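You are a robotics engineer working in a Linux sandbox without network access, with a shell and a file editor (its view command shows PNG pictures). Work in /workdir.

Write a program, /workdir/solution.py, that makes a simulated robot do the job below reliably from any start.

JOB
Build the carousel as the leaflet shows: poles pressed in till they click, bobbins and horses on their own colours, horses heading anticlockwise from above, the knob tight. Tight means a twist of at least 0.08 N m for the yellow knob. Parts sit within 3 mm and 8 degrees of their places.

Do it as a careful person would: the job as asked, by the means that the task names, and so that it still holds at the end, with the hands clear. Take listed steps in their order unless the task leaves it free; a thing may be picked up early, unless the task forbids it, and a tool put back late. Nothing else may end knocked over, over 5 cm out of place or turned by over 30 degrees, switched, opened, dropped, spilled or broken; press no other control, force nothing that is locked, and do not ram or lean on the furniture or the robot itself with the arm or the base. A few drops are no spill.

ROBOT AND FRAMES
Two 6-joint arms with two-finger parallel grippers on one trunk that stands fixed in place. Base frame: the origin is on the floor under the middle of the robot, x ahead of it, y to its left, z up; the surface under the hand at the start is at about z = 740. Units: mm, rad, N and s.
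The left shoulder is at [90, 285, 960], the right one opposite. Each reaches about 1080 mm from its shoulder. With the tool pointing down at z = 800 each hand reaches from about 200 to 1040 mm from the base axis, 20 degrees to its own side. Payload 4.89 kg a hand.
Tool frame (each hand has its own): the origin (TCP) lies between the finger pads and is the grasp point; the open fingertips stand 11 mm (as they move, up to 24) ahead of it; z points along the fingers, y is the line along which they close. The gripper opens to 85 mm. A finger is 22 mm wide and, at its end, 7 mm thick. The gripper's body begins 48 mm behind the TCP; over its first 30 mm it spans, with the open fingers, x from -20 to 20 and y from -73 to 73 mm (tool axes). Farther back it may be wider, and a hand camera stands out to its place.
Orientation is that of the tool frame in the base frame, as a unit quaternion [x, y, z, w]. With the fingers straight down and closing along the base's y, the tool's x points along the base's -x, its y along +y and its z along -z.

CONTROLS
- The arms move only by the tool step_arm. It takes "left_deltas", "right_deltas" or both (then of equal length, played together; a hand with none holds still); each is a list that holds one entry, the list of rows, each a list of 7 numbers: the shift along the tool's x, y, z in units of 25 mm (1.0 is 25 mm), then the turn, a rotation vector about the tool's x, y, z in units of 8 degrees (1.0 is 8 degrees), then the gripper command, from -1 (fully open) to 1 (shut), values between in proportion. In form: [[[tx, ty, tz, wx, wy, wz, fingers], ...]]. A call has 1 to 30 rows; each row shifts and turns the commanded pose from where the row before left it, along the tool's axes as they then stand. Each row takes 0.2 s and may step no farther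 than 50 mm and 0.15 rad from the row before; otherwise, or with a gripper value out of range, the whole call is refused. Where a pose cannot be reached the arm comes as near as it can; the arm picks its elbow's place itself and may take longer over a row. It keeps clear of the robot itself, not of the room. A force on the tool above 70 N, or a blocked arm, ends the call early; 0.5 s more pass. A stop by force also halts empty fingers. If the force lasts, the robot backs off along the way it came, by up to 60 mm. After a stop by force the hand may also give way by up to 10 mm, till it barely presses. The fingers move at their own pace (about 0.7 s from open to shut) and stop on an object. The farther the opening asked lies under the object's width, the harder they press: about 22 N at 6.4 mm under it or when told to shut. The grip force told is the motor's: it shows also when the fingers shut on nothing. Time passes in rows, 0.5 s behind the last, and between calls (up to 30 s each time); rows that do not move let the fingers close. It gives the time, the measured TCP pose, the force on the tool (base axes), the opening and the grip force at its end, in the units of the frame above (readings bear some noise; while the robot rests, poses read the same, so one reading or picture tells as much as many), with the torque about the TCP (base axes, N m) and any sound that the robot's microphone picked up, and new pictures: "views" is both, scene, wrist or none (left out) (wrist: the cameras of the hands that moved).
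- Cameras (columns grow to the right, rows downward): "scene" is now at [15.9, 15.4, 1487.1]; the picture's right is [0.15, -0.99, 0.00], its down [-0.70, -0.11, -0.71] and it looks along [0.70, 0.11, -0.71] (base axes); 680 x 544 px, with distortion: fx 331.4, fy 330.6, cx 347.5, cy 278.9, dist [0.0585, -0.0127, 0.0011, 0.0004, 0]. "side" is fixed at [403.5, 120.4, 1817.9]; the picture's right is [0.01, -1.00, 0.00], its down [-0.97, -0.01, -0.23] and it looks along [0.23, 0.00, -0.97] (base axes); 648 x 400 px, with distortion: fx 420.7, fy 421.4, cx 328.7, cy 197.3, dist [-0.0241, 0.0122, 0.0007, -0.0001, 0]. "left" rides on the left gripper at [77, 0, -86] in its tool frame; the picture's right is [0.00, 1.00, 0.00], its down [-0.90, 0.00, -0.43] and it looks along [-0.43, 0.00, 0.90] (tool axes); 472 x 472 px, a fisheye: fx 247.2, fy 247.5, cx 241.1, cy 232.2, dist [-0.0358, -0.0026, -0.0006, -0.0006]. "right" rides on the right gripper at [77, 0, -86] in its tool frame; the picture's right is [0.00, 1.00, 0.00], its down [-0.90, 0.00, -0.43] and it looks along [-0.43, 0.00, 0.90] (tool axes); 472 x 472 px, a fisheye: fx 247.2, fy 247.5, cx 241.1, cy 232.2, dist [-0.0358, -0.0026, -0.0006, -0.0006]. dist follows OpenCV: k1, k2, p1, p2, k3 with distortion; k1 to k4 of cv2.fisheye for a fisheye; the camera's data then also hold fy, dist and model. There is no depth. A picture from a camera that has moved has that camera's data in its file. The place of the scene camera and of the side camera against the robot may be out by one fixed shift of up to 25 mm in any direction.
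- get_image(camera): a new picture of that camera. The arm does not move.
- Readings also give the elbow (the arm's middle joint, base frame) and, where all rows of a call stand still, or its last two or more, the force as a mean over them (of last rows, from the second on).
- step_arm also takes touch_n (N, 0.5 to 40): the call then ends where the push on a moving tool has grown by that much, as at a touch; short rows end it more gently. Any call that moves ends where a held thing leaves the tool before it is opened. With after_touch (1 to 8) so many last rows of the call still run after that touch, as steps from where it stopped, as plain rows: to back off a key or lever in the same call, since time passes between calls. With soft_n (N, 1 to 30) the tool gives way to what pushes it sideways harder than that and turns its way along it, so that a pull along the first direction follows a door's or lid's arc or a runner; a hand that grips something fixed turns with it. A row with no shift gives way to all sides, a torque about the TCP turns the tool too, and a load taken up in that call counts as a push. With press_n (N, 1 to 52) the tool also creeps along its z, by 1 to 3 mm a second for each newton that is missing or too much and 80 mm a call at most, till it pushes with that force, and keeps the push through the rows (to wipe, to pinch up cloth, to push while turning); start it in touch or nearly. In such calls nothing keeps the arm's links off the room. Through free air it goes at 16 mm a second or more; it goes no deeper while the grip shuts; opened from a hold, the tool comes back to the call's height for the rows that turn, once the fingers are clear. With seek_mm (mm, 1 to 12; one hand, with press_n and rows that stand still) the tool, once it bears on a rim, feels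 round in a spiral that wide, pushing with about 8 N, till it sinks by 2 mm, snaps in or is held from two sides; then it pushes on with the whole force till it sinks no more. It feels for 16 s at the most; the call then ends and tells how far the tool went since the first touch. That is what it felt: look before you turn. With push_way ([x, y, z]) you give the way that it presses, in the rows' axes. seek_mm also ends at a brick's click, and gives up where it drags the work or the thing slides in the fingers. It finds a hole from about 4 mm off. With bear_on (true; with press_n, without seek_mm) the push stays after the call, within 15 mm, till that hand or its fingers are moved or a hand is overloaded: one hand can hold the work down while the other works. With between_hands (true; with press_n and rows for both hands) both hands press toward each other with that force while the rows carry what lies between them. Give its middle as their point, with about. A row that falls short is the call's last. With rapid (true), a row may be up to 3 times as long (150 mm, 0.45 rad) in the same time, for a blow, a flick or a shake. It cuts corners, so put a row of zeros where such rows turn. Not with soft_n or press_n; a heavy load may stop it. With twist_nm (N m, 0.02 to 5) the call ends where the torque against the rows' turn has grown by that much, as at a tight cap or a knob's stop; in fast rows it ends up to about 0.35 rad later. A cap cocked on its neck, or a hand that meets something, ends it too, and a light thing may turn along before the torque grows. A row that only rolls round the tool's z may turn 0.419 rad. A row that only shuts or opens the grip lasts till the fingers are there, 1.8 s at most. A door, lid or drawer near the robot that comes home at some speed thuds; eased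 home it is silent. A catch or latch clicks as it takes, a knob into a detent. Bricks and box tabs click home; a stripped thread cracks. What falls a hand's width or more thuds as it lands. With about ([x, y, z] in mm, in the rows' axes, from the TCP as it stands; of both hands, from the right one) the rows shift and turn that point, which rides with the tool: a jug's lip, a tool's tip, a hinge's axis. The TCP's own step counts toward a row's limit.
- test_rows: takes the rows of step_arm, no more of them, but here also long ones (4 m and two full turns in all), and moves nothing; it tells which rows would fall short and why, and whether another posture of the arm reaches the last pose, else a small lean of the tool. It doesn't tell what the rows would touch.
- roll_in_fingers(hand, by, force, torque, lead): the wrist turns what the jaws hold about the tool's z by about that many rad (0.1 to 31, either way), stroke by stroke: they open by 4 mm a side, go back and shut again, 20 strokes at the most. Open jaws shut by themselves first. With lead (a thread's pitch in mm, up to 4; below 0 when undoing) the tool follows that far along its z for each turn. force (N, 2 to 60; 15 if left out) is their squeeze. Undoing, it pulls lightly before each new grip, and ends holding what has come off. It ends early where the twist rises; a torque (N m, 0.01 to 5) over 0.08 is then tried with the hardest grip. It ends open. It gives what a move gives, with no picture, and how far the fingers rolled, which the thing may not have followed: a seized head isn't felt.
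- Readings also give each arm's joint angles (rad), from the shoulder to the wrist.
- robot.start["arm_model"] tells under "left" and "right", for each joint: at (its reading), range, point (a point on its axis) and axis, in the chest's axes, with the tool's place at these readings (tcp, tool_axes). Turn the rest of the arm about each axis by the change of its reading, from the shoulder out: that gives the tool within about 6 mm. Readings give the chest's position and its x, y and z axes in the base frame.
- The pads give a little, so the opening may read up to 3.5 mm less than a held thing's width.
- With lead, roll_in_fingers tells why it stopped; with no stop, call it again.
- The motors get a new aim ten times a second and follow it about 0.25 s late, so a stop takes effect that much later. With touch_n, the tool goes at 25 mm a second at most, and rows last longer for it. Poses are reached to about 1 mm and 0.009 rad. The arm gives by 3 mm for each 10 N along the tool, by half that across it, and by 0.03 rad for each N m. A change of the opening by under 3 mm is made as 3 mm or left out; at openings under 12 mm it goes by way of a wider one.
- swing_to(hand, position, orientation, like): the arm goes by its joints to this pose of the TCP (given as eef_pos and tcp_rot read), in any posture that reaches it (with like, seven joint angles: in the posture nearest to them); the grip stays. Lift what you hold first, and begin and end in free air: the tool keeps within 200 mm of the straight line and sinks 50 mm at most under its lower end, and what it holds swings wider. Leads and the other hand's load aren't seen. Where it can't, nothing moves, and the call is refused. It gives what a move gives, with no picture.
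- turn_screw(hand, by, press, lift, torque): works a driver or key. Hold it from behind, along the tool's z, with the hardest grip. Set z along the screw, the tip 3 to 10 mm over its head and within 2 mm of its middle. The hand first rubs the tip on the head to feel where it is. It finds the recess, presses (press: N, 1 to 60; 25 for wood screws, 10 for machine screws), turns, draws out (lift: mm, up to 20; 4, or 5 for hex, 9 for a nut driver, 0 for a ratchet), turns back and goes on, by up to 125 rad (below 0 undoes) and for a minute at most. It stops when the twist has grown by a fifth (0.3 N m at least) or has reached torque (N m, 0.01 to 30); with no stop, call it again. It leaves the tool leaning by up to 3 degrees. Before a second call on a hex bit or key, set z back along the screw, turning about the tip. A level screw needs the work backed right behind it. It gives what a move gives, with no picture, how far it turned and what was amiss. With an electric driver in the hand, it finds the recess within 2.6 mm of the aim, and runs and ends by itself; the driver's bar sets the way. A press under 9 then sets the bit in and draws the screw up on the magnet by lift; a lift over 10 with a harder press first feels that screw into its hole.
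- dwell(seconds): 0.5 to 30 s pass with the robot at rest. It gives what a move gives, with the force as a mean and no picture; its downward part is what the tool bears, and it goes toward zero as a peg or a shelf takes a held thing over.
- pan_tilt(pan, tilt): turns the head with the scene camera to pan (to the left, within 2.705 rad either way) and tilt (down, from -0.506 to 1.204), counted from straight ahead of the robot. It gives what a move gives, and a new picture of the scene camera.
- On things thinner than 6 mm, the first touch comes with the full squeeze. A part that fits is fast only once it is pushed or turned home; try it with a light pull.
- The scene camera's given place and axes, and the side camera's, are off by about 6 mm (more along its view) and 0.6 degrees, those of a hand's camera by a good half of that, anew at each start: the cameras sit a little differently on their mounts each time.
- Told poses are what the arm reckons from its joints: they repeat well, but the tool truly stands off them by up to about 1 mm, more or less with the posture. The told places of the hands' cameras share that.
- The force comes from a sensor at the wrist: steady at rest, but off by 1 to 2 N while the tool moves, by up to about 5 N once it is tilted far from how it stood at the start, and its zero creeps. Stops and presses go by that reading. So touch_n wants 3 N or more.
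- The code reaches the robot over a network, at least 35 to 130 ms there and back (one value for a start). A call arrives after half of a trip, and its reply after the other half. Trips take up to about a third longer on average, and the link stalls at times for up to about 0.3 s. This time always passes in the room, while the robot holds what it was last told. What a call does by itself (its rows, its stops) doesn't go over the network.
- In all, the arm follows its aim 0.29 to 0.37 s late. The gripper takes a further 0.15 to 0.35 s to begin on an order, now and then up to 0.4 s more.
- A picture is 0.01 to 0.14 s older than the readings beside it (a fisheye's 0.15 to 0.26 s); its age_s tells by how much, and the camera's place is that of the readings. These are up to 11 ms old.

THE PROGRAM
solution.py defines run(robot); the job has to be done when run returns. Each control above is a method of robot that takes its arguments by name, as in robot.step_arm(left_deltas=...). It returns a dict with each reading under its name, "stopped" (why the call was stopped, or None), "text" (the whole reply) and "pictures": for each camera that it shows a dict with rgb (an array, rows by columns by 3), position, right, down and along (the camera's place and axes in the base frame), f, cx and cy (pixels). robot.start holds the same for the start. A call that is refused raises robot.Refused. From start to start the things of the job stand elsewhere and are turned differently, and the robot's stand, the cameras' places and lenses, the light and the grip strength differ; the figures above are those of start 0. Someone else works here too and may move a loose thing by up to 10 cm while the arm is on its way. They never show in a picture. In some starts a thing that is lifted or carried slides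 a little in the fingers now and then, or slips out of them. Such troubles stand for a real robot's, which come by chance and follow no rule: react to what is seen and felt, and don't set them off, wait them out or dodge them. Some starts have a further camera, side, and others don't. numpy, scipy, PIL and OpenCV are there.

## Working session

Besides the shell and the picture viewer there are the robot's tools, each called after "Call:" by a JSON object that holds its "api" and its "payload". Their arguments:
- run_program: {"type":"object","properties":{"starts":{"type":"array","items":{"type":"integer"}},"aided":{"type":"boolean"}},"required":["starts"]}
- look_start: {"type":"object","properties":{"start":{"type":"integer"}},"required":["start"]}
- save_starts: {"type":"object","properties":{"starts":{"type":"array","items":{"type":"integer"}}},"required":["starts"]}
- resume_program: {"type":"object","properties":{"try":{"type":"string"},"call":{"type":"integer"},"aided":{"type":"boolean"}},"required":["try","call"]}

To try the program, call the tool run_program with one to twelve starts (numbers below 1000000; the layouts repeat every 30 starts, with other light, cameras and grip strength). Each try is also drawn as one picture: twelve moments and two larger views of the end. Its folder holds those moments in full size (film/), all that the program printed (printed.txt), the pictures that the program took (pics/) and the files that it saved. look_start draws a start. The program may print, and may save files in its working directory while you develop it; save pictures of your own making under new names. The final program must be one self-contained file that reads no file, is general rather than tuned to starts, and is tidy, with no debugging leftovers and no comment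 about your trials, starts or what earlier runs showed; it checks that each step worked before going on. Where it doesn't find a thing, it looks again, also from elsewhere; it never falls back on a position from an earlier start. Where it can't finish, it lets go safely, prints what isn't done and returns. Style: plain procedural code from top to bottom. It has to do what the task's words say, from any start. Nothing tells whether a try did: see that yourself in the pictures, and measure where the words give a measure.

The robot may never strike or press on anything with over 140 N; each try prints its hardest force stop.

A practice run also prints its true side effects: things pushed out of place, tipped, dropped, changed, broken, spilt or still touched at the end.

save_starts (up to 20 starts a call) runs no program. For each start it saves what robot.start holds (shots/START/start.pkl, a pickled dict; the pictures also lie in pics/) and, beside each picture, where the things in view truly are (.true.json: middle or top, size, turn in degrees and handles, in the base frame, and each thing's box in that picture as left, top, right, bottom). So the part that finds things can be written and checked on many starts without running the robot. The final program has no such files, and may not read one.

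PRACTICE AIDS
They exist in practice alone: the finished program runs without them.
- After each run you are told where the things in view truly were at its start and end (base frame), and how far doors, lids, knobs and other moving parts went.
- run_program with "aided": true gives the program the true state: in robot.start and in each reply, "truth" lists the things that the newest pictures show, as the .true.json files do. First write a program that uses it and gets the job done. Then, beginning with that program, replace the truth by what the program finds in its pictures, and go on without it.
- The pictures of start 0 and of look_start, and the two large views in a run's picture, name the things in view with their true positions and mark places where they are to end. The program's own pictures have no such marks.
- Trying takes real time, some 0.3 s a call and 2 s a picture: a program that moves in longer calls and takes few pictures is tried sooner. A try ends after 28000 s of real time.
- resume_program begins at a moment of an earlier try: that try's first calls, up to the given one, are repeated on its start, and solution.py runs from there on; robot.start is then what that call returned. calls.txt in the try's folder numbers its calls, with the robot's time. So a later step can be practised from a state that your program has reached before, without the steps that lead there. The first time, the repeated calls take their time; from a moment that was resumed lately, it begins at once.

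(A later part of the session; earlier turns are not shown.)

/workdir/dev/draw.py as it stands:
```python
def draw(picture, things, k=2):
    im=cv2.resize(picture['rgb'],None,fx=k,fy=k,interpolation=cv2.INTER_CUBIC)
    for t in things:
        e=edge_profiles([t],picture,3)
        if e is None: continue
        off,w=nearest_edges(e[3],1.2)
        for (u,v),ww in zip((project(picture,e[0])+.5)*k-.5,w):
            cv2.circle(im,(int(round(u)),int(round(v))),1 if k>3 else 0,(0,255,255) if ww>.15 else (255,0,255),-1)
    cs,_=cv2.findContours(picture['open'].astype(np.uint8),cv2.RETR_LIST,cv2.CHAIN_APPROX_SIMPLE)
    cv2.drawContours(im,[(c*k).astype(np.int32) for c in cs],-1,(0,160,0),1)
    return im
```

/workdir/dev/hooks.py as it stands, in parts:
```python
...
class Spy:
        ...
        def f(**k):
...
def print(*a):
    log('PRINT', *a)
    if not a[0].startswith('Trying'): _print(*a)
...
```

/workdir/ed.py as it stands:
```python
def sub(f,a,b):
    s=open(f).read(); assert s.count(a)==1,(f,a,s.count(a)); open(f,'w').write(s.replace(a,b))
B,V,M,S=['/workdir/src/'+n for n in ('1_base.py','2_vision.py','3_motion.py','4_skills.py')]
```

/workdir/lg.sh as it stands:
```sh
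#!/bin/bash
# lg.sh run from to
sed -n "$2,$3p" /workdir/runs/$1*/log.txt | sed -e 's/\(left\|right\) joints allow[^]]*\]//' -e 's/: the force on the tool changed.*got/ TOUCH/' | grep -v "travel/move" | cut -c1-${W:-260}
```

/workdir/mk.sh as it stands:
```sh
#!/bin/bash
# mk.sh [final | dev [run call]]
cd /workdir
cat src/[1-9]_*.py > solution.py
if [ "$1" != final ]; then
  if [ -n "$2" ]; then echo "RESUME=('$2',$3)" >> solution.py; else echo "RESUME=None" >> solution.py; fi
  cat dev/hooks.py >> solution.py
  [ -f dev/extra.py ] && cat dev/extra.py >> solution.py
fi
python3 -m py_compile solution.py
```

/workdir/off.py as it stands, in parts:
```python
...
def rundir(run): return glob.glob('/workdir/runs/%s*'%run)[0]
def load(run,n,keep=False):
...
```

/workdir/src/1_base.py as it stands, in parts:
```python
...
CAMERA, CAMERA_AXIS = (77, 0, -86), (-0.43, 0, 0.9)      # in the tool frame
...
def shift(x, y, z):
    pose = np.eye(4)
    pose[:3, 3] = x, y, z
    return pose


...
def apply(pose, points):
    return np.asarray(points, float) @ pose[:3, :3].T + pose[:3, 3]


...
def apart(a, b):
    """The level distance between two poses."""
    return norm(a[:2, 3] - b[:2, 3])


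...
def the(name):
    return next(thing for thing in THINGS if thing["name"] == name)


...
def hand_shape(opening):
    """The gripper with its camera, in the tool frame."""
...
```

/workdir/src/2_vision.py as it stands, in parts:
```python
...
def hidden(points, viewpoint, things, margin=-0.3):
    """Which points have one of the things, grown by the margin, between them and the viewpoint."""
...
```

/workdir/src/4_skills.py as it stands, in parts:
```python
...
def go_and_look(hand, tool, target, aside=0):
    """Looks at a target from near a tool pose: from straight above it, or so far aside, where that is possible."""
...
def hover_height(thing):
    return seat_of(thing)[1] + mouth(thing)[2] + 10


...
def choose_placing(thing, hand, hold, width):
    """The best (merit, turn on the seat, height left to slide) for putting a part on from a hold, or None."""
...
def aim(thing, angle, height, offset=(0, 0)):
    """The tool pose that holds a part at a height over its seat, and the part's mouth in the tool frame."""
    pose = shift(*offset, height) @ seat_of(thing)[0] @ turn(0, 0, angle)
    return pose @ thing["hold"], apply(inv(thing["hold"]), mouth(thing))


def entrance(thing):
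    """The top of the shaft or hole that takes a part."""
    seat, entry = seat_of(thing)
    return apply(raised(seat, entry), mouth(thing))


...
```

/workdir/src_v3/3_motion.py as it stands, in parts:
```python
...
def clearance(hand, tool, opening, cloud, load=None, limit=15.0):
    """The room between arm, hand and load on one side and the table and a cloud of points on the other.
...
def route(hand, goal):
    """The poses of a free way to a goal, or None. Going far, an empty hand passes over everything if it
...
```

```bash
cd /workdir && grep -n "grip\|PRINT" runs/018_start0/log.txt | head; cat > t2.py <<'EOF'
from off import *
import os
ns=sorted(int(f[:-4]) for f in os.listdir(rundir('018_start0')+'/snap') if f[0].isdigit())
p=load('018_start0',ns[-1]); t=the('turntable'); print(t['state'])
pl=choose_placing(t,'left',t['hold'],t['width']); print(pl)
tool=aim(t,pl[1],hover_height(t)+10)[0]; target=entrance(t)
sight=apply(inv(tool),target)-CAMERA
print(sight@CAMERA_AXIS/norm(sight), hidden(np.array([target]),apply(tool,CAMERA),[dict(t,pose=tool@inv(t['hold']))],6))
EOF
python3 t2.py; grep -n -A22 "^def go_and_look" src_v2/4_skills.py; grep -n -A12 "^def mount" src_v2/4_skills.py; sed -n 61,96p runs/016_start21/log.txt | cut -c1-200 | grep -n "fit\|go_and"
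```

```text
59:   grip turntable (True,) ('left', 'tilt 41', 'gap', 20, 'merit 20.8', 'roll 11') dt 0.5
71:PRINT Trying again: the left hand finds no place to look from.
73:PRINT Trying again: the left hand finds no place to look from.
75:PRINT Trying again: the left hand finds no place to look from.
77:PRINT Trying again: the left hand finds no place to look from.
79:PRINT Trying again: the left hand finds no place to look from.
81:PRINT Trying again: the left hand finds no place to look from.
83:PRINT Trying again: the left hand finds no place to look from.
85:PRINT Giving up: the left hand finds no place to look from. Not done: turntable, column, pole, pole, pole, pole, pole, red bobbin, green bobbin, orange bobbin, purple bobbin, yellow bobbin, red horse, green horse, orange horse, purple horse, yellow horse, canopy, knob.
86:   grip turntable (True,) ('left', 'tilt 41', 'gap', 20, 'merit 21.2', 'roll 46') dt 0.4
held
(np.float64(17.1997597919908), 220, 0)
0.9884418584804037 [ True]
43:def go_and_look(hand, tool, target, aside=0):
44-    """Looks at a target from near a tool pose: from straight above it, or so far aside, where that is possible."""
45-    cloud, load, opening = obstacles(standing()), load_of(hand), reading(hand, "width")
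46-    over = shift(*(target + aside * tool[:3, 0] - apply(tool, CAMERA)) * [1, 1, 0]) @ tool
47-    offsets = itertools.product(range(-150, 151, 30), range(-150, 151, 30), range(0, 241, 30))
48-    for offset in sorted(offsets, key=lambda o: norm(o) + 0.4 * apart(shift(*o) @ over, tool)):
49-        view = shift(*offset) @ over
50-        blockers = [{"shape": hand_shape(round(opening)), "pose": view}]
51-        blockers += [{"shape": load[0], "pose": view @ inv(load[1])}] if load else []
52-        if (clearance(hand, view, opening, cloud, load) >= 14
53-                and not hidden(np.array([target]), apply(view, CAMERA), blockers, 6)[0]):
54-            travel(hand, view)
55-            return look(hand)
56-    raise Setback(f"the {hand} hand finds no place to look from")
57-
58-
59-def look_round(hand, target, height):
60-    """Pictures of a target from three sides, with the tool at least so high above it."""
61-    take_over(hand)
62-    if held_by(hand):
63-        return [go_and_look(hand, tool_pose(hand), target, aside) for aside in (0, -70)]
64-    set_fingers(hand, 85)
65-    ahead = np.degrees(np.arctan2(target[1] - 300 * SIDE[hand], target[0]))
463:def mount(thing):
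464-    """Carries a held part to its shaft or hole, lowers it and lets go."""
465-    hand, kind = thing["hand"], thing["kind"]
466-    placing = choose_placing(thing, hand, thing["hold"], thing["width"])
467-    if placing:
468-        pictures = [go_and_look(hand, aim(thing, placing[1], hover_height(thing) + 10)[0], entrance(thing))]
469-        take_bearings(thing, pictures)
470-        placing = choose_placing(thing, hand, thing["hold"], thing["width"])
471-    if not placing:
472-        set_down(thing)
473-        raise Setback(f"the {thing['name']} needs another grip")
474-    _, angle, left = placing
475-    travel(hand, aim(thing, angle, hover_height(thing))[0])
5:   fit turntable loose 1 pics [87] share 0.83 moved [-0.6 -0.4  0.2] [-0.   0.   0.1] at [792.7 112.6 740.2] lean 0.0 TRUE-err [-0.3 -0.4  0.2] tilt 0
8:   fit turntable loose 1 pics [87, 90] share 0.83 moved [ 0.3  0.2 -0.3] [-0.  -0.  -0.1] at [792.9 112.8 739.9] lean 0.0 TRUE-err [-0.1 -0.2 -0.1] tilt 0
14:   fit turntable held 1 pics [98] share 0.75 moved [-0.1 -0.3  0.4] [-0.1  0.  -0.1] at [ 896.6 -149.8  986.3] lean 0.3 TRUE-err [0.5 0.2 0.3] tilt 0
15:   fit turntable held 1 pics [98] share 0.72 moved [-0.1 -0.3  0.5] [-0.1 -0.  -0.2] at [ 896.6 -149.8  986.4] lean 0.3 TRUE-err [0.5 0.3 0.4] tilt 0
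16:   fit foot loose 1 pics [98] share 0.90 moved [-2.5  0.4 -0.3] [-0. -0. -0.] at [ 779.8 -135.5  739.7] lean 0.0 TRUE-err [-0.2 -0.5 -0.6] tilt 0
17:   fitF foot loose 1 pics [98] share 0.38 moved [-0.2  0.4 -0.1] [-0.  0.  0.] at [ 779.6 -135.1  739.6] lean 0.0 TRUE-err [-0.4 -0.1 -0.6] tilt 0
19:   fit turntable held 1 pics [101] share 0.76 moved [ 0.1  0.3 -0.2] [0.1 0.  0. ] at [ 779.4 -134.5  975.6] lean 0.2 TRUE-err [0.5 0.5 0.6] tilt 0
20:   fit turntable held 1 pics [101] share 0.76 moved [ 0.1  0.3 -0.2] [0.1 0.  0. ] at [ 779.4 -134.5  975.6] lean 0.2 TRUE-err [0.5 0.5 0.6] tilt 0
21:   fit foot loose 1 pics [98, 101] share 1.00 moved [ 0.7 -0.1 -0.2] [-0. -0.  0.] at [ 780.3 -135.2  739.8] lean 0.0 TRUE-err [ 0.3 -0.2 -0.5] tilt 0
22:   fitF foot loose 1 pics [98, 101] share 0.50 moved [-0.6  0.   0. ] [ 0. -0.  0.] at [ 779.7 -135.1  739.8] lean 0.0 TRUE-err [-0.3 -0.1 -0.5] tilt 0
34:   fit turntable mounted 2 pics [116] share 0.87 moved [-0.   0.1 -0.3] [-0.   0.  -0.1] at [ 779.7 -135.   759.2] lean 0.0 TRUE-err [0.7 1.  0.2] tilt 0
35:   fit turntable mounted 1 pics [116] share 0.94 moved [-0.2 -0.5  0. ] [-0.1  0.1  0. ] at [ 779.4 -135.6  759.3] lean 0.2 TRUE-err [0.4 0.4 0.3] tilt 0
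```

```bash
cd /workdir && cat > e.py <<'EOF'
from ed import *
sub(S,'''    offsets = itertools.product(range(-150, 151, 30), range(-150, 151, 30), range(0, 241, 30))
    for offset in sorted(offsets, key=lambda o: norm(o) + 0.4 * apart(shift(*o) @ over, tool)):
        view = shift(*offset) @ over
        sight = apply(inv(view), target) - CAMERA
        blockers = [{"shape": hand_shape(round(opening)), "pose": view}]
        blockers += [{"shape": load[0], "pose": view @ inv(load[1])}] if load else []
        if (sight @ CAMERA_AXIS > 0.8 * norm(sight) and clearance(hand, view, opening, cloud, load) >= 14
''','''    offsets = np.array(list(itertools.product(range(-150, 151, 30), range(-150, 151, 30), range(0, 241, 30))))
    sights = apply(inv(over), target - offsets) - CAMERA
    off_axis = np.degrees(np.arccos(sights @ CAMERA_AXIS / norm(sights, axis=1)))
    detour = norm((offsets + over[:3, 3] - tool[:3, 3])[:, :2], axis=1)
    for offset in offsets[np.argsort(norm(offsets, axis=1) + 0.4 * detour + 8 * np.maximum(off_axis - 35, 0))]:
        view = shift(*offset) @ over
        blockers = [{"shape": hand_shape(round(opening)), "pose": view}]
        blockers += [{"shape": load[0], "pose": view @ inv(load[1])}] if load else []
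        if (clearance(hand, view, opening, cloud, load) >= 14
''')
EOF
python3 e.py; cat > t2.py <<'EOF'
from off import *
import os,off,time
def tr(h,v):
    s=apply(inv(v),target)-CAMERA; t0=time.time(); w=route(h,v); print(v[:3,3],tool[:3,3],np.degrees(np.arccos(s@CAMERA_AXIS/norm(s))),w and len(w),time.time()-t0)
off.travel=tr; off.look=lambda h:0
for run in ('018_start0','018_start1','018_start2','018_start4'):
    ns=sorted(int(f[:-4]) for f in os.listdir(rundir(run)+'/snap') if f[0].isdigit())
    p=load(run,ns[-1]); t=the('turntable')
    pl=choose_placing(t,'left',t['hold'],t['width'])
    tool=aim(t,pl[1],hover_height(t)+10)[0]; target=entrance(t)
    go_and_look('left',tool,target)
EOF
python3 t2.py; grep -n "PRINT\|=====" runs/018_start2/log.txt | head -5
```

```text
[ 796.87  -32.42 1054.8 ] [ 740.29   45.44 1024.8 ] 52.63554558335855 36 0.46972084045410156
[ 753.78 -133.71 1055.6 ] [ 673.81  -80.58 1025.6 ] 52.46814704110314 36 0.4432213306427002
[ 760.85  -29.46 1054.5 ] [ 681.15   24.63 1024.5 ] 52.40118873361812 34 0.49469470977783203
[ 754.93  -29.92 1054.4 ] [ 735.93   60.87 1024.4 ] 50.77259663210478 40 0.526740312576294
59:===== turntable call 47 real 157
67:PRINT Trying again: the turntable does not stand as it did.
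79:===== turntable call 74 real 192
91:PRINT Trying again: the left hand finds no place to look from.
92:===== turntable call 86 real 206
```

```bash
cd /workdir && W=190 ./lg.sh 018_start2 1 90 | grep "turntable\|calib\|PRINT"
```

```text
   search turntable 0.82 [730. 222. 740.] lean 0 TRUE-err [-4. -2.  0.] tilt 0 dt 1.4
   calib left [ 2.6  3.2 -1.7] [-2.7  1.3 -0.4] dt 6.6
   calib right [-1.  -0.2 -6.2] [-2.3  4.7  2. ] dt 6.1
   search turntable 0.86 [734. 224. 740.] lean 0 TRUE-err [0. 0. 0.] tilt 0 dt 1.1
   calib right [-1.9  0.1 -5.8] [-3.   5.2  2.4] dt 6.4
   calib left [ 2.4  3.4 -1.4] [-2.2  1.4 -0.7] dt 5.8
===== turntable call 47 real 157
   grip turntable (True,) ('left', 'tilt 41', 'gap', 20, 'merit 21.5', 'roll 8') dt 0.8
   fit turntable loose 1 pics [51] share 0.77 moved [-0.5 -0.2 -0. ] [-0. -0. -0.] at [732.8 224.2 740. ] lean 0.0 TRUE-err [-1.2  0.2 -0. ] tilt 0
   fit turntable loose 1 pics [51] share 0.77 moved [-0.5 -0.2 -0. ] [-0. -0. -0.] at [732.8 224.2 740. ] lean 0.0 TRUE-err [-1.2  0.2 -0. ] tilt 0
   fit turntable loose 1 pics [51, 54] share 0.12 moved [-0.  0. -0.] [-0. -0. -0.] at [732.8 224.2 740. ] lean 0.0 TRUE-err [-21.2 -29.8  -0. ] tilt 0
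PRINT Trying again: the turntable does not stand as it did.
   search turntable 0.91 [754. 256. 740.] lean 0 TRUE-err [0. 2. 0.] tilt 0 dt 0.4
   search turntable 0.91 [754. 256. 740.] lean 0 TRUE-err [0. 2. 0.] tilt 0 dt 0.4
   fit turntable loose 1 pics [68, 71, 74] share 0.97 moved [-0.4 -0.9 -0. ] [ 0.  -0.   0.3] at [753.6 255.1 740. ] lean 0.0 TRUE-err [-0.4  1.1 -0. ] tilt 0
===== turntable call 74 real 192
   grip turntable (True,) ('left', 'tilt 41', 'gap', 20, 'merit 21.4', 'roll 10') dt 0.5
   fit turntable loose 1 pics [78] share 0.76 moved [-0.5 -0.3 -0. ] [-0. -0.  0.] at [753.1 254.8 740. ] lean 0.0 TRUE-err [-0.9  0.8 -0. ] tilt 0
   fit turntable loose 1 pics [78] share 0.76 moved [-0.5 -0.3 -0. ] [-0. -0.  0.] at [753.1 254.8 740. ] lean 0.0 TRUE-err [-0.9  0.8 -0. ] tilt 0
   fit turntable loose 1 pics [78, 81] share 0.80 moved [ 0.3 -0.  -0. ] [-0.  0. -0.] at [753.4 254.8 740. ] lean 0.0 TRUE-err [-0.6  0.8 -0. ] tilt 0
```

```bash
cd /workdir && ./mk.sh dev
```

```text
(no output)
```

Call:
{"api": "run_program", "payload": {"starts": [0,1,2,4], "aided": true}}

```text
start 0: the program ran to its end; ended at 1909 s after 843 calls; force stops 0; side effects: none; picture: runs/019_start0/film.png
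truly, at the start (base frame, mm): carousel foot middle [744.0, 40.0, 853.0], turned -94.0 degrees; carousel turntable middle [755.0, 301.0, 758.0], turned 6.0 degrees; centre column middle [567.0, 440.0, 792.0], turned -18.0 degrees; red bobbin middle [515.0, -142.0, 750.0], turned -115.0 degrees; red horse middle [588.0, 67.0, 769.0], turned 50.0 degrees; yellow bobbin middle [647.0, -82.0, 761.0], turned 49.0 degrees; yellow horse middle [523.0, 278.0, 769.0], turned 134.0 degrees; green bobbin middle [577.0, -299.0, 753.0], turned -141.0 degrees; green horse middle [545.0, 490.0, 769.0], turned -179.0 degrees; purple bobbin middle [592.0, -60.0, 758.0], turned -175.0 degrees; purple horse middle [651.0, 575.0, 769.0], turned 129.0 degrees; orange bobbin middle [526.0, -20.0, 755.0], turned -177.0 degrees; orange horse middle [588.0, 210.0, 769.0], turned -16.0 degrees; striped canopy middle [777.0, -174.0, 766.0], turned 89.0 degrees; white pole middle [638.0, -332.0, 805.0], turned -88.0 degrees; white pole middle [676.0, -330.0, 805.0], turned -88.0 degrees
truly, at the end (base frame, mm): carousel foot middle [744.0, 40.0, 853.0], turned -94.0 degrees; carousel turntable middle [744.0, 40.0, 777.0], turned -44.0 degrees; centre column middle [743.0, 40.0, 848.0], turned -60.0 degrees; red bobbin middle [695.0, -10.0, 795.0], turned -147.0 degrees; red horse middle [697.0, -11.0, 821.0], turned -43.0 degrees; yellow bobbin middle [776.0, -22.0, 806.0], turned -92.0 degrees; yellow horse middle [778.0, -20.0, 843.0], turned 29.0 degrees; green bobbin middle [812.0, 52.0, 798.0], turned 142.0 degrees; green horse middle [813.0, 54.0, 827.0], turned 99.0 degrees; purple bobbin middle [754.0, 110.0, 803.0], turned 157.0 degrees; purple horse middle [751.0, 110.0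, 837.0], turned 172.0 degrees; orange bobbin middle [681.0, 71.0, 801.0], turned 134.0 degrees; orange horse middle [680.0, 68.0, 832.0], turned -117.0 degrees; striped canopy middle [744.0, 40.0, 926.0], turned 98.0 degrees; white pole middle [776.0, -22.0, 832.0], turned -101.0 degrees; white pole middle [813.0, 52.0, 832.0], turned 10.0 degrees
The carousel is built.

start 1: the program ran to its end; ended at 1846 s after 904 calls; force stops 0; side effects: none; picture: runs/019_start1/film.png
truly, at the start (base frame, mm): carousel foot middle [680.0, -85.0, 853.0], turned -90.0 degrees; carousel turntable middle [749.0, 161.0, 758.0], turned -1.0 degrees; centre column middle [608.0, 302.0, 792.0], turned 93.0 degrees; red bobbin middle [799.0, 27.0, 750.0], turned 122.0 degrees; red horse middle [604.0, 384.0, 769.0], turned 90.0 degrees; yellow bobbin middle [467.0, -259.0, 761.0], turned 114.0 degrees; yellow horse middle [490.0, 3.0, 769.0], turned -97.0 degrees; green bobbin middle [543.0, -33.0, 753.0], turned -155.0 degrees; green horse middle [491.0, 395.0, 769.0], turned 163.0 degrees; purple bobbin middle [571.0, -484.0, 758.0], turned -28.0 degrees; purple horse middle [504.0, -115.0, 769.0], turned -89.0 degrees; orange bobbin middle [461.0, -123.0, 755.0], turned 138.0 degrees; orange horse middle [519.0, 217.0, 769.0], turned 9.0 degrees; striped canopy middle [600.0, -291.0, 766.0], turned -93.0 degrees; white pole middle [720.0, -548.0, 805.0], turned -55.0 degrees; white pole middle [751.0, -526.0, 805.0], turned -55.0 degrees
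truly, at the end (base frame, mm): carousel foot middle [680.0, -85.0, 853.0], turned -91.0 degrees; carousel turntable middle [680.0, -85.0, 777.0], turned -33.0 degrees; centre column middle [680.0, -85.0, 848.0], turned 52.0 degrees; red bobbin middle [641.0, -144.0, 795.0], turned 70.0 degrees; red horse middle [643.0, -144.0, 821.0], turned -31.0 degrees; yellow bobbin middle [724.0, -139.0, 806.0], turned 115.0 degrees; yellow horse middle [725.0, -137.0, 843.0], turned 38.0 degrees; green bobbin middle [746.0, -60.0, 798.0], turned -134.0 degrees; green horse middle [744.0, -57.0, 827.0], turned 110.0 degrees; purple bobbin middle [677.0, -14.0, 803.0], turned 42.0 degrees; purple horse middle [674.0, -15.0, 837.0], turned -177.0 degrees; orange bobbin middle [612.0, -66.0, 801.0], turned 89.0 degrees; orange horse middle [612.0, -69.0, 832.0], turned -106.0 degrees; striped canopy middle [681.0, -85.0, 926.0], turned -84.0 degrees; white pole middle [641.0, -143.0, 832.0], turned -4.0 degrees; white pole middle [723.0, -139.0, 832.0], turned -11.0 degrees
The carousel is built.

start 2: the program ran to its end; ended at 1876 s after 856 calls; force stops 0; side effects: none; picture: runs/019_start2/film.png
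truly, at the start (base frame, mm): carousel foot middle [688.0, 21.0, 853.0], turned -92.0 degrees; carousel turntable middle [734.0, 224.0, 758.0], turned 2.0 degrees; centre column middle [592.0, 179.0, 792.0], turned 31.0 degrees; red bobbin middle [846.0, -38.0, 750.0], turned 129.0 degrees; red horse middle [573.0, 327.0, 769.0], turned 148.0 degrees; yellow bobbin middle [503.0, 130.0, 761.0], turned 126.0 degrees; yellow horse middle [523.0, -121.0, 769.0], turned -94.0 degrees; green bobbin middle [467.0, -86.0, 753.0], turned 109.0 degrees; green horse middle [508.0, 206.0, 769.0], turned -57.0 degrees; purple bobbin middle [485.0, -253.0, 758.0], turned -177.0 degrees; purple horse middle [719.0, 439.0, 769.0], turned -160.0 degrees; orange bobbin middle [514.0, -197.0, 755.0], turned -11.0 degrees; orange horse middle [545.0, 76.0, 769.0], turned 175.0 degrees; striped canopy middle [678.0, -199.0, 766.0], turned 179.0 degrees; white pole middle [698.0, -356.0, 805.0], turned -113.0 degrees; white pole middle [733.0, -371.0, 805.0], turned -113.0 degrees
truly, at the end (base frame, mm): carousel foot middle [688.0, 21.0, 853.0], turned -92.0 degrees; carousel turntable middle [688.0, 20.0, 777.0], turned -38.0 degrees; centre column middle [688.0, 20.0, 848.0], turned -133.0 degrees; red bobbin middle [645.0, -35.0, 795.0], turned 123.0 degrees; red horse middle [646.0, -37.0, 821.0], turned -38.0 degrees; yellow bobbin middle [727.0, -39.0, 806.0], turned 102.0 degrees; yellow horse middle [728.0, -37.0, 843.0], turned 35.0 degrees; green bobbin middle [755.0, 39.0, 798.0], turned 98.0 degrees; green horse middle [755.0, 42.0, 827.0], turned 105.0 degrees; purple bobbin middle [691.0, 90.0, 803.0], turned -126.0 degrees; purple horse middle [689.0, 91.0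, 837.0], turned 177.0 degrees; orange bobbin middle [623.0, 45.0, 801.0], turned 7.0 degrees; orange horse middle [622.0, 42.0, 832.0], turned -111.0 degrees; striped canopy middle [688.0, 20.0, 926.0], turned -164.0 degrees; white pole middle [756.0, 39.0, 832.0], turned -84.0 degrees; white pole middle [691.0, 90.0, 832.0], turned -32.0 degrees
The carousel is built.

start 4: the program ran to its end; ended at 656 s after 309 calls; force stops 0; side effects: none; picture: runs/019_start4/film.png
truly, at the start (base frame, mm): carousel foot middle [738.0, 52.0, 853.0], turned -97.0 degrees; carousel turntable middle [770.0, 289.0, 758.0], turned -67.0 degrees; centre column middle [731.0, 452.0, 792.0], turned -103.0 degrees; red bobbin middle [554.0, -80.0, 750.0], turned 125.0 degrees; red horse middle [580.0, 263.0, 769.0], turned 129.0 degrees; yellow bobbin middle [523.0, -275.0, 761.0], turned -46.0 degrees; yellow horse middle [558.0, 78.0, 769.0], turned 113.0 degrees; green bobbin middle [509.0, -396.0, 753.0], turned -122.0 degrees; green horse middle [565.0, 380.0, 769.0], turned -36.0 degrees; purple bobbin middle [611.0, -196.0, 758.0], turned 154.0 degrees; purple horse middle [616.0, 172.0, 769.0], turned -91.0 degrees; orange bobbin middle [743.0, -386.0, 755.0], turned 11.0 degrees; orange horse middle [684.0, 558.0, 769.0], turned -170.0 degrees; striped canopy middle [781.0, -165.0, 766.0], turned -96.0 degrees; white pole middle [664.0, -320.0, 805.0], turned -90.0 degrees; white pole middle [702.0, -320.0, 805.0], turned -90.0 degrees
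truly, at the end (base frame, mm): carousel foot middle [738.0, 52.0, 853.0], turned -97.0 degrees; carousel turntable middle [738.0, 52.0, 777.0], turned -77.0 degrees; centre column middle [738.0, 53.0, 848.0], turned -122.0 degrees; red bobbin middle [554.0, -80.0, 750.0], turned 125.0 degrees; red horse middle [580.0, 263.0, 769.0], turned 129.0 degrees; yellow bobbin middle [523.0, -275.0, 761.0], turned -46.0 degrees; yellow horse middle [558.0, 78.0, 769.0], turned 113.0 degrees; green bobbin middle [509.0, -396.0, 753.0], turned -122.0 degrees; green horse middle [565.0, 380.0, 769.0], turned -36.0 degrees; purple bobbin middle [611.0, -196.0, 758.0], turned 154.0 degrees; purple horse middle [616.0, 172.0, 769.0], turned -91.0 degrees; orange bobbin middle [743.0, -386.0, 755.0], turned 11.0 degrees; orange horse middle [684.0, 558.0, 769.0], turned -170.0 degrees; striped canopy middle [820.0, -164.0, 766.0], turned -90.0 degrees; white pole middle [670.0, 36.0, 832.0], turned -47.0 degrees; white pole middle [704.0, -84.0, 746.0], turned 145.0 degrees
Giving up: the fingers did not close on the pole. Not done: pole, pole, pole, pole, red bobbin, green bobbin, orange bobbin, purple bobbin, yellow bobbin, red horse, green horse, orange horse, purple horse, yellow horse, canopy, knob.
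```

```bash
cd /workdir; for s in 0 1 2 4; do echo "-- $s"; grep -n "PRINT\|CRASH\|END" runs/019_start$s/log.txt | cut -c1-170; done
```

```text
-- 0
141:PRINT CHAOS drop pole0 at [ 611.4 -210.7  747.6]
244:PRINT Trying again: the pole did not go on.
582:PRINT CHAOS drop yellow bobbin at [716.9 -67.8 868. ]
585:PRINT Trying again: the yellow bobbin slipped out of the fingers.
885:PRINT The carousel is built.
887:END real 1899 cpu 129
-- 1
247:PRINT CHAOS drop pole3 at [ 856.7 -237.1  748.3]
348:PRINT Trying again: the pole did not go on.
681:PRINT CHAOS drop green horse at [616.1 337.4 783.1]
684:PRINT Trying again: the green horse slipped out of the fingers.
925:PRINT The carousel is built.
927:END real 1854 cpu 126
-- 2
111:PRINT CHAOS drop column at [709.7 175.  862.4]
114:PRINT Trying again: the column slipped out of the fingers.
226:PRINT Trying again: not where it was: red bobbin.
368:PRINT Trying again: not where it was: red bobbin.
376:PRINT Trying again: not where it was: rack.
486:PRINT Trying again: not where it was: rack.
611:PRINT Trying again: not where it was: rack.
798:PRINT CHAOS drop knob at [689.9 272.  782.2]
801:PRINT Trying again: the knob slipped out of the fingers.
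825:PRINT Trying again: the knob does not stand as it did.
847:PRINT Trying again: the knob does not stand as it did.
909:PRINT Trying again: the knob is not quite where it was.
948:PRINT The carousel is built.
950:END real 1833 cpu 148
-- 4
182:PRINT CHAOS drop pole1 at [ 741.4 -163.   777.9]
185:PRINT Trying again: the pole slipped out of the fingers.
225:PRINT Trying again: the fingers did not close on the pole.
234:PRINT Trying again: the pole is not quite where it was.
248:PRINT Trying again: the pole slipped out of the fingers.
284:PRINT Trying again: the fingers did not close on the pole.
297:PRINT Trying again: the fingers did not close on the pole.
311:PRINT Trying again: the fingers did not close on the pole.
346:PRINT Giving up: the fingers did not close on the pole. Not done: pole, pole, pole, pole, red bobbin, green bobbin, orange bobbin, purple bobbin, yellow bobbin, red h
348:END real 677 cpu 79
```

```bash
cd /workdir && W=170 ./lg.sh 019_start0 136 175; echo ...;  W=170 ./lg.sh 019_start0 238 268
```

```text
#117 t295 pick/settle r 3  [ 637.7 -330.9  887.4] F [-0.3 -0.1  0.2] Mz 0.010 w 31.6 g 0.1 
#118 t297 pick/lower r 7 {'touch_n': 5} [ 637.9 -330.6  862.1] F [-0.7  0.1  0.5] Mz 0.020 w 31.6 g 0.0 
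#119 t299 pick/set_fingers r 2  [ 637.9 -330.6  862.1] F [-0.7  0.3  0.2] Mz 0.010 w 12.1 g 21.2 
#121 t302 rise/move r 7  [ 637.6 -331.   896.4] F [-0.4 -0.2 -0.2] Mz -0.020 w 12.1 g 22.1 
PRINT CHAOS drop pole0 at [ 611.4 -210.7  747.6]
#123 t310 go_and_look/travel r 3  [ 611.  -210.9  865.7] F [-0.3 -0.3  0.2] Mz 0.010 w 25.7 g 0.0 
#124 t312 go_and_look/travel r 3  [ 611.  -210.9  865.7] F [-0.6 -0.3  0.4] Mz 0.020 w 12.1 g 22.3 
   fit pole held 1 pics [129] share 0.90 moved [-3.  -0.1 -0.2] [-0.1  1.9  0. ] at [820.8 -29.  805.5] lean 1.9 TRUE-err [-2.1  1.3  7.4] tilt 2
   fit pole held 1 pics [129] share 0.99 moved [-2.7 -0.2 -5.2] [-0.2  0.8  0. ] at [822.2 -29.2 800.4] lean 0.9 TRUE-err [-1.8  1.2  2.4] tilt 2
   fit turntable mounted 3 pics [129] share 0.91 moved [0.9 1.5 0.1] [-0.  -0.   0.1] at [744.   41.4 759.6] lean 0.0 TRUE-err [0.  0.4 0.6] tilt 0
   fitF turntable mounted 3 pics [129] share 0.96 moved [ 0.1 -0.  -0.4] [0. 0. 0.] at [744.1  41.4 759.2] lean 0.0 TRUE-err [0.1 0.4 0.2] tilt 0
   fit pole held 1 pics [132] share 0.90 moved [-0.2  0.1 -0. ] [-0.1  0.1  0. ] at [780.2 -18.9 795.8] lean 0.2 TRUE-err [-2.8  1.3  7.8] tilt 1
   fit pole held 1 pics [132] share 0.99 moved [-0.1  0.1 -4.6] [-0.2 -1.3 -0. ] at [781.9 -19.1 791.2] lean 1.5 TRUE-err [-2.6  1.3  3.2] tilt 1
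   fit turntable mounted 3 pics [129, 132] share 0.87 moved [-0.2  0.2 -0.1] [-0. -0. -0.] at [743.9  41.6 759.4] lean 0.0 TRUE-err [-0.1  0.6  0.4] tilt 0
   fitF turntable mounted 3 pics [129, 132] share 0.96 moved [ 0.3 -0.3 -0.2] [ 0. -0.  0.] at [744.2  41.3 759.2] lean 0.0 TRUE-err [0.2 0.3 0.2] tilt 0
#133 t334 feel_down/settle r 3  [782.3 -18.1 905.6] F [-0.5  0.  -0.1] Mz 0.000 w 12.1 g 21.7 
#134 t335 feel_down/settle r 2  [782.4 -18.1 907.2] F [-0.9 -0.2 -0.2] Mz 0.010 w 12.1 g 21.9 
#136 t340 feel_down/lower r 16 {'touch_n': 4} [783.  -17.9 898. ] F [-0.7 -0.2  1.6] Mz 0.010 w 12.1 g 21.7 stopped in row 15 (right hand) TOUCH
#138 t342 mount/feel_down r 1  [783.  -17.9 897.5] F [-0.9 -0.3  3.1] Mz 0.010 w 12.1 g 21.6 
#140 t344 rise/move r 2  [783.3 -18.  899.4] F [-1.  -0.3 -0.1] Mz 0.000 w 12.1 g 21.9 
#141 t346 feel_down/settle r 2  [782.4 -17.6 899.4] F [-0.4 -1.2 -0.2] Mz 0.000 w 12.1 g 21.6 
#142 t347 feel_down/settle r 2  [781.6 -17.6 899.2] F [ 0.4 -0.4 -0.2] Mz 0.010 w 12.1 g 21.8 
#143 t349 feel_down/lower r 6 {'touch_n': 4} [781.6 -17.9 898. ] F [-0.5 -0.1  1.3] Mz 0.010 w 12.1 g 21.9 stopped in row 6 (right hand) TOUCH
#145 t351 mount/feel_down r 1  [781.6 -18.  897.6] F [-0.3 -0.4  3.1] Mz 0.020 w 12.1 g 21.7 
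#147 t354 rise/move r 2  [782.  -18.1 899.1] F [-0.6 -0.2 -0.3] Mz 0.010 w 12.1 g 22.2 
#148 t355 feel_down/settle r 2  [781.9 -18.9 899.3] F [-0.2  0.5 -0.4] Mz 0.000 w 12.1 g 21.7 
#149 t356 feel_down/settle r 2  [781.9 -18.6 899.2] F [-0.6  0.4 -0.1] Mz 0.020 w 12.1 g 22.3 
#150 t357 feel_down/settle r 2  [782.7 -19.2 899.5] F [-1.3  1.   0. ] Mz 0.010 w 12.1 g 22.0 
#151 t360 feel_down/lower r 7 {'touch_n': 4} [782.7 -19.2 897.9] F [-0.5  0.1  1.4] Mz 0.000 w 12.1 g 21.5 stopped in row 7 (right hand) TOUCH
#153 t362 mount/feel_down r 1  [782.7 -19.1 897.5] F [-0.5  0.   3.8] Mz 0.000 w 12.1 g 21.9 
#155 t364 rise/move r 2  [782.8 -19.1 899.2] F [-0.3  0.4 -0.6] Mz 0.010 w 12.1 g 21.9 
#156 t365 feel_down/settle r 2  [782.8 -17.6 899.3] F [-0.1 -0.7  0.2] Mz 0.010 w 12.1 g 21.7 
#157 t368 feel_down/lower r 6 {'touch_n': 4} [782.9 -17.8 897.6] F [-0.2 -0.2  1.3] Mz 0.020 w 12.1 g 21.5 stopped in row 6 (right hand) TOUCH
#159 t370 mount/feel_down r 1  [783.  -17.3 897.1] F [-0.4 -1.2  4. ] Mz 0.010 w 12.1 g 21.7 
#161 t372 rise/move r 2  [783.1 -17.6 898.9] F [-1.  -0.4  0. ] Mz 0.010 w 12.1 g 21.5 
#162 t374 feel_down/settle r 2  [781.3 -18.8 899.4] F [ 0.1 -0.5 -0.1] Mz 0.010 w 12.1 g 21.5 
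...
#249 t488 rise/move r 2  [781.  -17.  899.4] F [-0.3 -0.1  0. ] Mz 0.000 w 12.1 g 21.8 
#250 t489 feel_down/settle r 2  [781.8 -19.7 899.5] F [-1.1  0.8  0.1] Mz -0.010 w 12.1 g 22.3 
#251 t491 feel_down/settle r 2  [782.7 -21.1 899.7] F [-1.1  1.1  0.3] Mz -0.010 w 12.1 g 21.9 
#252 t492 feel_down/settle r 2  [782.8 -20.9 898.7] F [-0.8  0.4  0.1] Mz 0.000 w 12.1 g 21.9 
#253 t493 feel_down/settle r 2  [781.8 -19.9 899.8] F [ 0.2 -0.3 -0.5] Mz 0.000 w 12.1 g 21.4 
#254 t495 rise/move r 4  [781.6 -20.  913.5] F [-0.8 -0.4 -0.1] Mz 0.000 w 12.1 g 21.9 
PRINT Trying again: the pole did not go on.
===== pole call 254 real 595
   fit pole held 1 pics [257] share 1.00 moved [-2.3  1.  -1.4] [ 0.6 -0.5 -0. ] at [827.4 -26.6 803. ] lean 0.6 TRUE-err [-4.   0.9  6. ] tilt 1
   fit pole held 1 pics [257] share 1.00 moved [-0.9  0.9 -3.6] [ 0.6 -0.  -0.1] at [828.3 -26.7 800.8] lean 0.5 TRUE-err [-2.6  0.8  3.8] tilt 1
   fit turntable mounted 3 pics [257] share 0.89 moved [ 0.  -0.2  0.1] [-0. -0. -0.] at [744.2  41.1 759.6] lean 0.0 TRUE-err [0.2 1.1 0.6] tilt 0
   fitF turntable mounted 3 pics [257] share 0.88 moved [ 0.  -0.1 -0.3] [ 0. -0.  0.] at [744.2  41.  759.3] lean 0.0 TRUE-err [0.2 1.  0.3] tilt 0
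   fit pole held 1 pics [260] share 1.00 moved [-0.2 -0.  -0.2] [ 0.1 -0.1 -0. ] at [781.6 -18.3 795.6] lean 0.7 TRUE-err [-3.9  1.2  5.5] tilt 1
   fit pole held 1 pics [260] share 1.00 moved [ 0.4 -0.1 -1.1] [ 0.1  0.1 -0. ] at [782.  -18.3 794.6] lean 0.6 TRUE-err [-3.3  1.1  4.6] tilt 1
   fit turntable mounted 3 pics [257, 260] share 0.80 moved [-0.2  0.2  0. ] [-0. -0.  0.] at [744.1  41.2 759.5] lean 0.0 TRUE-err [0.1 1.2 0.5] tilt 0
   fitF turntable mounted 3 pics [257, 260] share 0.93 moved [ 0.2 -0.3 -0.2] [ 0. -0.  0.] at [744.3  40.9 759.3] lean 0.0 TRUE-err [0.3 0.9 0.3] tilt 0
#261 t506 feel_down/settle r 3  [786.  -18.4 909.6] F [-0.7 -0.1  3.3] Mz 0.000 w 12.1 g 21.5 
#262 t507 feel_down/settle r 2  [785.6 -19.2 908.5] F [-1.   0.   3.5] Mz 0.000 w 12.1 g 22.2 
#263 t508 feel_down/settle r 2  [785.4 -19.8 906.5] F [-0.7  0.8 -0.1] Mz -0.010 w 12.1 g 21.2 
#264 t510 feel_down/settle r 2  [785.3 -19.8 908.6] F [-0.3 -0.5  0. ] Mz 0.010 w 12.1 g 22.3 
#266 t515 feel_down/lower r 16 {'touch_n': 4} [785.2 -19.7 898.3] F [-0.3 -0.4  1.5] Mz 0.020 w 12.1 g 21.8 stopped in row 16 (right hand) TOUCH
#268 t517 mount/feel_down r 1  [785.3 -19.6 898. ] F [-0.5 -0.5  3.7] Mz 0.020 w 12.1 g 22.0 
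#270 t520 rise/move r 2  [785.3 -19.5 900.1] F [-0.7 -0.1  0.2] Mz 0.010 w 12.1 g 21.9 
#271 t521 feel_down/settle r 2  [785.2 -18.4 900.4] F [-0.2 -0.7  0.4] Mz 0.000 w 12.1 g 22.0 
#272 t523 feel_down/lower r 6 {'touch_n': 4} [785.2 -18.4 898.2] F [-0.2 -0.4  3.6] Mz 0.000 w 12.1 g 21.3 
#273 t524 feel_down/lower r 1 {'touch_n': 8} [785.3 -18.3 897.8] F [-0.6 -0.7  6.7] Mz 0.000 w 12.1 g 21.8 
#274 t526 mount/lower r 13 {'touch_n': 3.5} [785.8 -18.6 897.1] F [-0.2  0.   1.8] Mz 0.010 w 12.1 g 21.6 stopped in row 6 (right hand) TOUCH
#276 t531 press/lower r 15 {'touch_n': 30} [785.9 -18.2 895.1] F [-1.4 -0.9 14.5] Mz 0.020 w 12.1 g 21.6 heard: snap
#278 t533 rise/move r 2  [785.9 -18.1 895.1] F [-1.  -0.6  8.1] Mz 0.020 w 12.1 g 21.6 
```

```bash
cd /workdir && W=180 ./lg.sh 019_start4 178 312 | grep -v "search pole 0.[0-4]\|set_fingers r"
```

```text
#155 t359 pick/lower r 7 {'touch_n': 5} [ 702.9 -319.7  862.2] F [-0.2  0.7  0.7] Mz 0.010 w 32.4 g 0.1 
#158 t364 rise/move r 7  [ 702.7 -319.6  896.3] F [ 0.2  0.6 -0.1] Mz -0.010 w 12.0 g 36.1 
PRINT CHAOS drop pole1 at [ 741.4 -163.   777.9]
#160 t374 go_and_look/travel r 3  [ 742.2 -163.4  896.8] F [0.3 0.7 0.2] Mz 0.000 w 26.4 g 0.0 
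#161 t375 go_and_look/travel r 3  [ 742.2 -163.4  896.8] F [0.2 0.7 0.4] Mz 0.000 w 0.0 g 28.6 
PRINT Trying again: the pole slipped out of the fingers.
   search pole 0.69 [ 703.8 -165.1  745.9] lean 90 TRUE-err [-13.    3.   -8.2] tilt 98 dt 0.6
   search pole 0.68 [ 584.8 -133.1  745.6] lean 80 TRUE-err [-15.    4.    2.1] tilt 98 dt 0.6
   search pole 0.71 [ 601.3 -138.3  745.1] lean 70 TRUE-err [-1.   0.  11.9] tilt 98 dt 0.6
   search pole 0.59 [ 605.8 -139.2  744.4] lean 58 TRUE-err [-2.   0.  22.6] tilt 98 dt 0.6
   search pole 0.68 [ 585.5 -134.5  745.9] lean 90 TRUE-err [-13.    4.   -8.2] tilt 98 dt 0.2
   search pole 0.68 [ 583.9 -132.7  745.6] lean 80 TRUE-err [-16.    4.    2.1] tilt 98 dt 0.2
   search pole 0.66 [ 600.6 -137.1  745.1] lean 70 TRUE-err [-2.   0.  11.9] tilt 98 dt 0.2
   fit pole loose 1 pics [176, 179, 182] share 0.65 moved [ 2.1 -1.  -0. ] [-0.  -0.   0.1] at [ 585.9 -133.9  745.6] lean 80.0 TRUE-err [-13.9   3.    2.1] tilt 98
   fit pole loose 1 pics [176, 179, 182] share 0.66 moved [-1.4  0.3 -4. ] [-2.7  2.7  0. ] at [ 582.1 -133.   743.6] lean 82.0 TRUE-err [-17.4   4.3  -2. ] tilt 98
===== pole call 182 real 402
   grip pole (True,) ('left', 'tilt 60', 'gap', 20, 'merit 13.7', 'roll -22') dt 0.4
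#184 t430 pick/set_fingers l 2  [ 381.5  681.3 1079.7] F [0.5 0.  0.1] Mz 0.000 w 32.4 g 0.0 
   fit pole loose 1 pics [188] share 0.84 moved [0.8 0.  0. ] [-0.  -0.   0.1] at [ 700.  -162.4  760.7] lean 98.0 TRUE-err [-16.6   4.3  -2. ] tilt 98
   fit pole loose 1 pics [188] share 0.85 moved [0.7 0.1 0. ] [-0.  -0.   3.8] at [ 699.9 -162.4  760.7] lean 98.0 TRUE-err [-16.7   4.3  -2. ] tilt 98
   search canopy 0.50 [ 668. -828.  740.] lean 0 TRUE-err [-113. -663.    0.] tilt 0 dt 0.1
   fit pole loose 1 pics [188, 191] share 0.57 moved [ 0.9 -0.1 -0. ] [-0. -0. -0.] at [ 700.8 -162.5  760.7] lean 98.0 TRUE-err [-15.8   4.2  -2. ] tilt 98
#192 t445 pick/settle l 3  [ 589.1 -135.3  791.5] F [-0.4 -0.1  1.4] Mz 0.020 w 32.4 g 0.0 
#193 t447 pick/lower l 7 {'touch_n': 5} [ 589.1 -135.   768.5] F [-0.6  0.1  1.8] Mz 0.030 w 32.4 g 0.0 
#194 t449 pick/settle l 2  [ 588.8 -134.3  766.9] F [-0.5 -0.1  1.4] Mz 0.030 w 32.4 g 0.0 
#195 t450 pick/set_fingers l 2  [ 588.7 -134.4  767. ] F [-0.7 -0.3  1.7] Mz 0.030 w 10.8 g 36.3 
#197 t454 pick/set_fingers l 2  [ 587.6 -134.6  769.1] F [-0.5 -0.1  1.2] Mz 0.010 w 32.0 g 0.1 
#198 t455 rise/move l 4  [ 589.9 -133.9  807.3] F [-0.7 -0.1  1.5] Mz 0.010 w 32.0 g 0.0 
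PRINT Trying again: the fingers did not close on the pole.
===== pole call 198 real 439
   grip pole (True,) ('right', 'tilt 60', 'gap', 20, 'merit 14.8', 'roll 32') dt 0.2
   fit pole loose 1 pics [204] share 0.29 moved [0.7 3.7 0. ] [-0.  -0.   6.3] at [ 702.8 -152.3  760.7] lean 98.0 TRUE-err [-20.   -3.1  -2. ] tilt 98
   fit pole loose 1 pics [204] share 0.90 moved [-1.8 -1.  -0. ] [-0.   0.   7.3] at [ 712.8 -140.   760.7] lean 98.0 TRUE-err [-10.6   0.2  -2. ] tilt 98
PRINT Trying again: the pole is not quite where it was.
===== pole call 204 real 455
   grip pole (True,) ('right', 'tilt 45', 'gap', 20, 'merit 14.0', 'roll 13') dt 0.4
   fit pole loose 1 pics [207] share 0.70 moved [-1.1  0.   0. ] [-0.  0. -0.] at [ 711.7 -140.   760.7] lean 98.0 TRUE-err [-11.7   0.2  -2. ] tilt 98
   fit pole loose 1 pics [207] share 0.70 moved [-1.1  0.   0. ] [-0.  0. -0.] at [ 711.7 -140.   760.7] lean 98.0 TRUE-err [-11.7   0.2  -2. ] tilt 98
   search canopy 0.42 [ 788. -164.  740.] lean 0 TRUE-err [7. 1. 0.] tilt 0 dt 0.2
   fit pole loose 1 pics [207, 210] share 0.56 moved [-0.2 -0.2 -0. ] [-0.  -0.   0.1] at [ 711.5 -140.2  760.7] lean 98.0 TRUE-err [-11.9   0.   -2. ] tilt 98
#211 t482 pick/settle r 3  [ 589.  -141.7  789.5] F [2.2 1.5 1.3] Mz -0.240 w 31.6 g 0.0 
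#212 t485 pick/lower r 7 {'touch_n': 5} [ 589.  -141.5  765.3] F [1.7 1.3 1.5] Mz -0.210 w 31.6 g 0.2 
#215 t490 rise/move r 7  [ 588.5 -141.8  798.9] F [1.6 1.  0.4] Mz -0.190 w 11.6 g 36.2 
PRINT Trying again: the pole slipped out of the fingers.
   search pole 0.76 [ 661.1 -132.7  745.9] lean 90 TRUE-err [ 1.   2.  -0.2] tilt 90 dt 0.9
   search pole 0.70 [ 659.9 -136.2  745.6] lean 80 TRUE-err [-1.  -2.  10.1] tilt 90 dt 1.0
   search pole 0.61 [1030.9 -560.5  745.1] lean 70  dt 0.9
   search pole 0.59 [ 951.3 -569.7  744.4] lean 58  dt 0.9
   search pole 0.69 [718.4 -48.6 745.9] lean 90 TRUE-err [-10.  -15.   -0.2] tilt 90 dt 0.5
   search pole 0.59 [ 651.6 -147.   745.6] lean 80 TRUE-err [ -9.  -13.   10.1] tilt 90 dt 0.2
   search pole 0.51 [ 665.2 -128.4  745.1] lean 70 TRUE-err [ 2.   4.  19.9] tilt 90 dt 0.2
   fit pole loose 1 pics [231, 234, 237] share 0.67 moved [1.7 1.7 0. ] [ 0.  -0.   0.2] at [719.9 -46.8 745.9] lean 90.0 TRUE-err [ -8.3 -13.3  -0.2] tilt 90
   fit pole loose 1 pics [231, 234, 237] share 0.72 moved [0.6 0.  0.4] [0.3 0.6 0.2] at [718.8 -48.5 746.2] lean 89.9 TRUE-err [ -9.4 -15.    0.2] tilt 90
===== pole call 237 real 533
   grip pole (True,) ('right', 'tilt 45', 'gap', 9, 'merit 4.9', 'roll -47') dt 0.3
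   fit pole loose 1 pics [241] share 0.92 moved [0.2 0.5 0. ] [-0.  0.  0.] at [720.2 -46.3 745.9] lean 90.0 TRUE-err [ -8.  -12.8  -0.2] tilt 90
   fit pole loose 1 pics [241] share 0.92 moved [0.2 0.5 0. ] [-0.  0.  0.] at [720.2 -46.3 745.9] lean 90.0 TRUE-err [ -8.  -12.8  -0.2] tilt 90
   fit pole loose 1 pics [241, 244] share 0.81 moved [0.2 0.1 0. ] [-0.  -0.   0.1] at [720.3 -46.2 745.9] lean 90.0 TRUE-err [ -7.9 -12.7  -0.2] tilt 90
#245 t553 pick/settle r 3  [ 652.2 -146.8  792.1] F [1.  1.5 0.4] Mz 0.060 w 20.4 g 0.1 
#246 t555 pick/lower r 7 {'touch_n': 5} [ 652.4 -147.   767.6] F [1.1 1.3 1. ] Mz 0.080 w 20.4 g 0.0 
#250 t561 rise/move r 4  [ 651.9 -147.2  807.2] F [0.9 2.  0.2] Mz 0.020 w 20.8 g 0.1 
PRINT Trying again: the fingers did not close on the pole.
===== pole call 250 real 559
   grip pole (True,) ('right', 'tilt 45', 'gap', 9, 'merit 4.5', 'roll -47') dt 0.4
   fit pole loose 1 pics [253] share 0.95 moved [ 4.9 -3.3  0. ] [-0.   0.  -0.1] at [725.3 -49.6 745.9] lean 90.0 TRUE-err [ -8.  -13.   -0.2] tilt 90
   fit pole loose 1 pics [253] share 0.95 moved [0.9 0.6 0. ] [-0.   0.  -0.1] at [725.3 -49.6 745.9] lean 90.0 TRUE-err [ -8.  -13.1  -0.2] tilt 90
   fit pole loose 1 pics [253, 256] share 0.78 moved [ 0.   0.1 -0. ] [ 0. -0.  0.] at [725.3 -49.4 745.9] lean 90.0 TRUE-err [ -7.9 -12.9  -0.2] tilt 90
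#257 t571 pick/settle r 3  [ 657.2 -149.2  792.4] F [1.3 1.3 0.6] Mz 0.100 w 20.8 g 0.0 
#258 t573 pick/lower r 7 {'touch_n': 5} [ 657.3 -149.5  766.6] F [1.1 1.9 0.9] Mz 0.050 w 20.8 g 0.1 
#262 t579 rise/move r 4  [ 657.5 -149.8  806.5] F [0.7 1.6 0.2] Mz 0.030 w 20.8 g 0.0 
PRINT Trying again: the fingers did not close on the pole.
===== pole call 262 real 580
   grip pole (True,) ('right', 'tilt 45', 'gap', 9, 'merit 0.5', 'roll -47') dt 0.3
   fit pole loose 1 pics [265] share 0.92 moved [0.8 1.7 0. ] [-0.  0. -0.] at [726.1 -47.7 745.9] lean 90.0 TRUE-err [ -9.1 -13.2  -0.2] tilt 90
   fit pole loose 1 pics [265] share 0.92 moved [0.8 1.7 0. ] [-0.  0. -0.] at [726.1 -47.7 745.9] lean 90.0 TRUE-err [ -9.1 -13.2  -0.2] tilt 90
   fit pole loose 1 pics [265, 268] share 0.63 moved [ 0.2 -0.   0. ] [ 0. -0.  0.] at [726.3 -47.7 745.9] lean 90.0 TRUE-err [ -8.9 -13.2  -0.2] tilt 90
#269 t589 pick/settle r 3  [ 658.1 -148.9  792.3] F [1.1 1.5 0.6] Mz 0.070 w 20.8 g 0.0 
#270 t590 pick/settle r 2  [ 658.  -147.9  792.4] F [1.  1.4 0.5] Mz 0.070 w 20.8 g 0.1 
#271 t592 pick/lower r 7 {'touch_n': 5} [ 658.5 -148.   767. ] F [1.7 1.5 0.9] Mz 0.110 w 20.8 g 0.1 
#275 t598 rise/move r 4  [ 658.4 -147.1  806.5] F [ 0.9  1.8 -0.2] Mz 0.020 w 20.8 g 0.1 
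PRINT Trying again: the fingers did not close on the pole.
===== pole call 275 real 603
```

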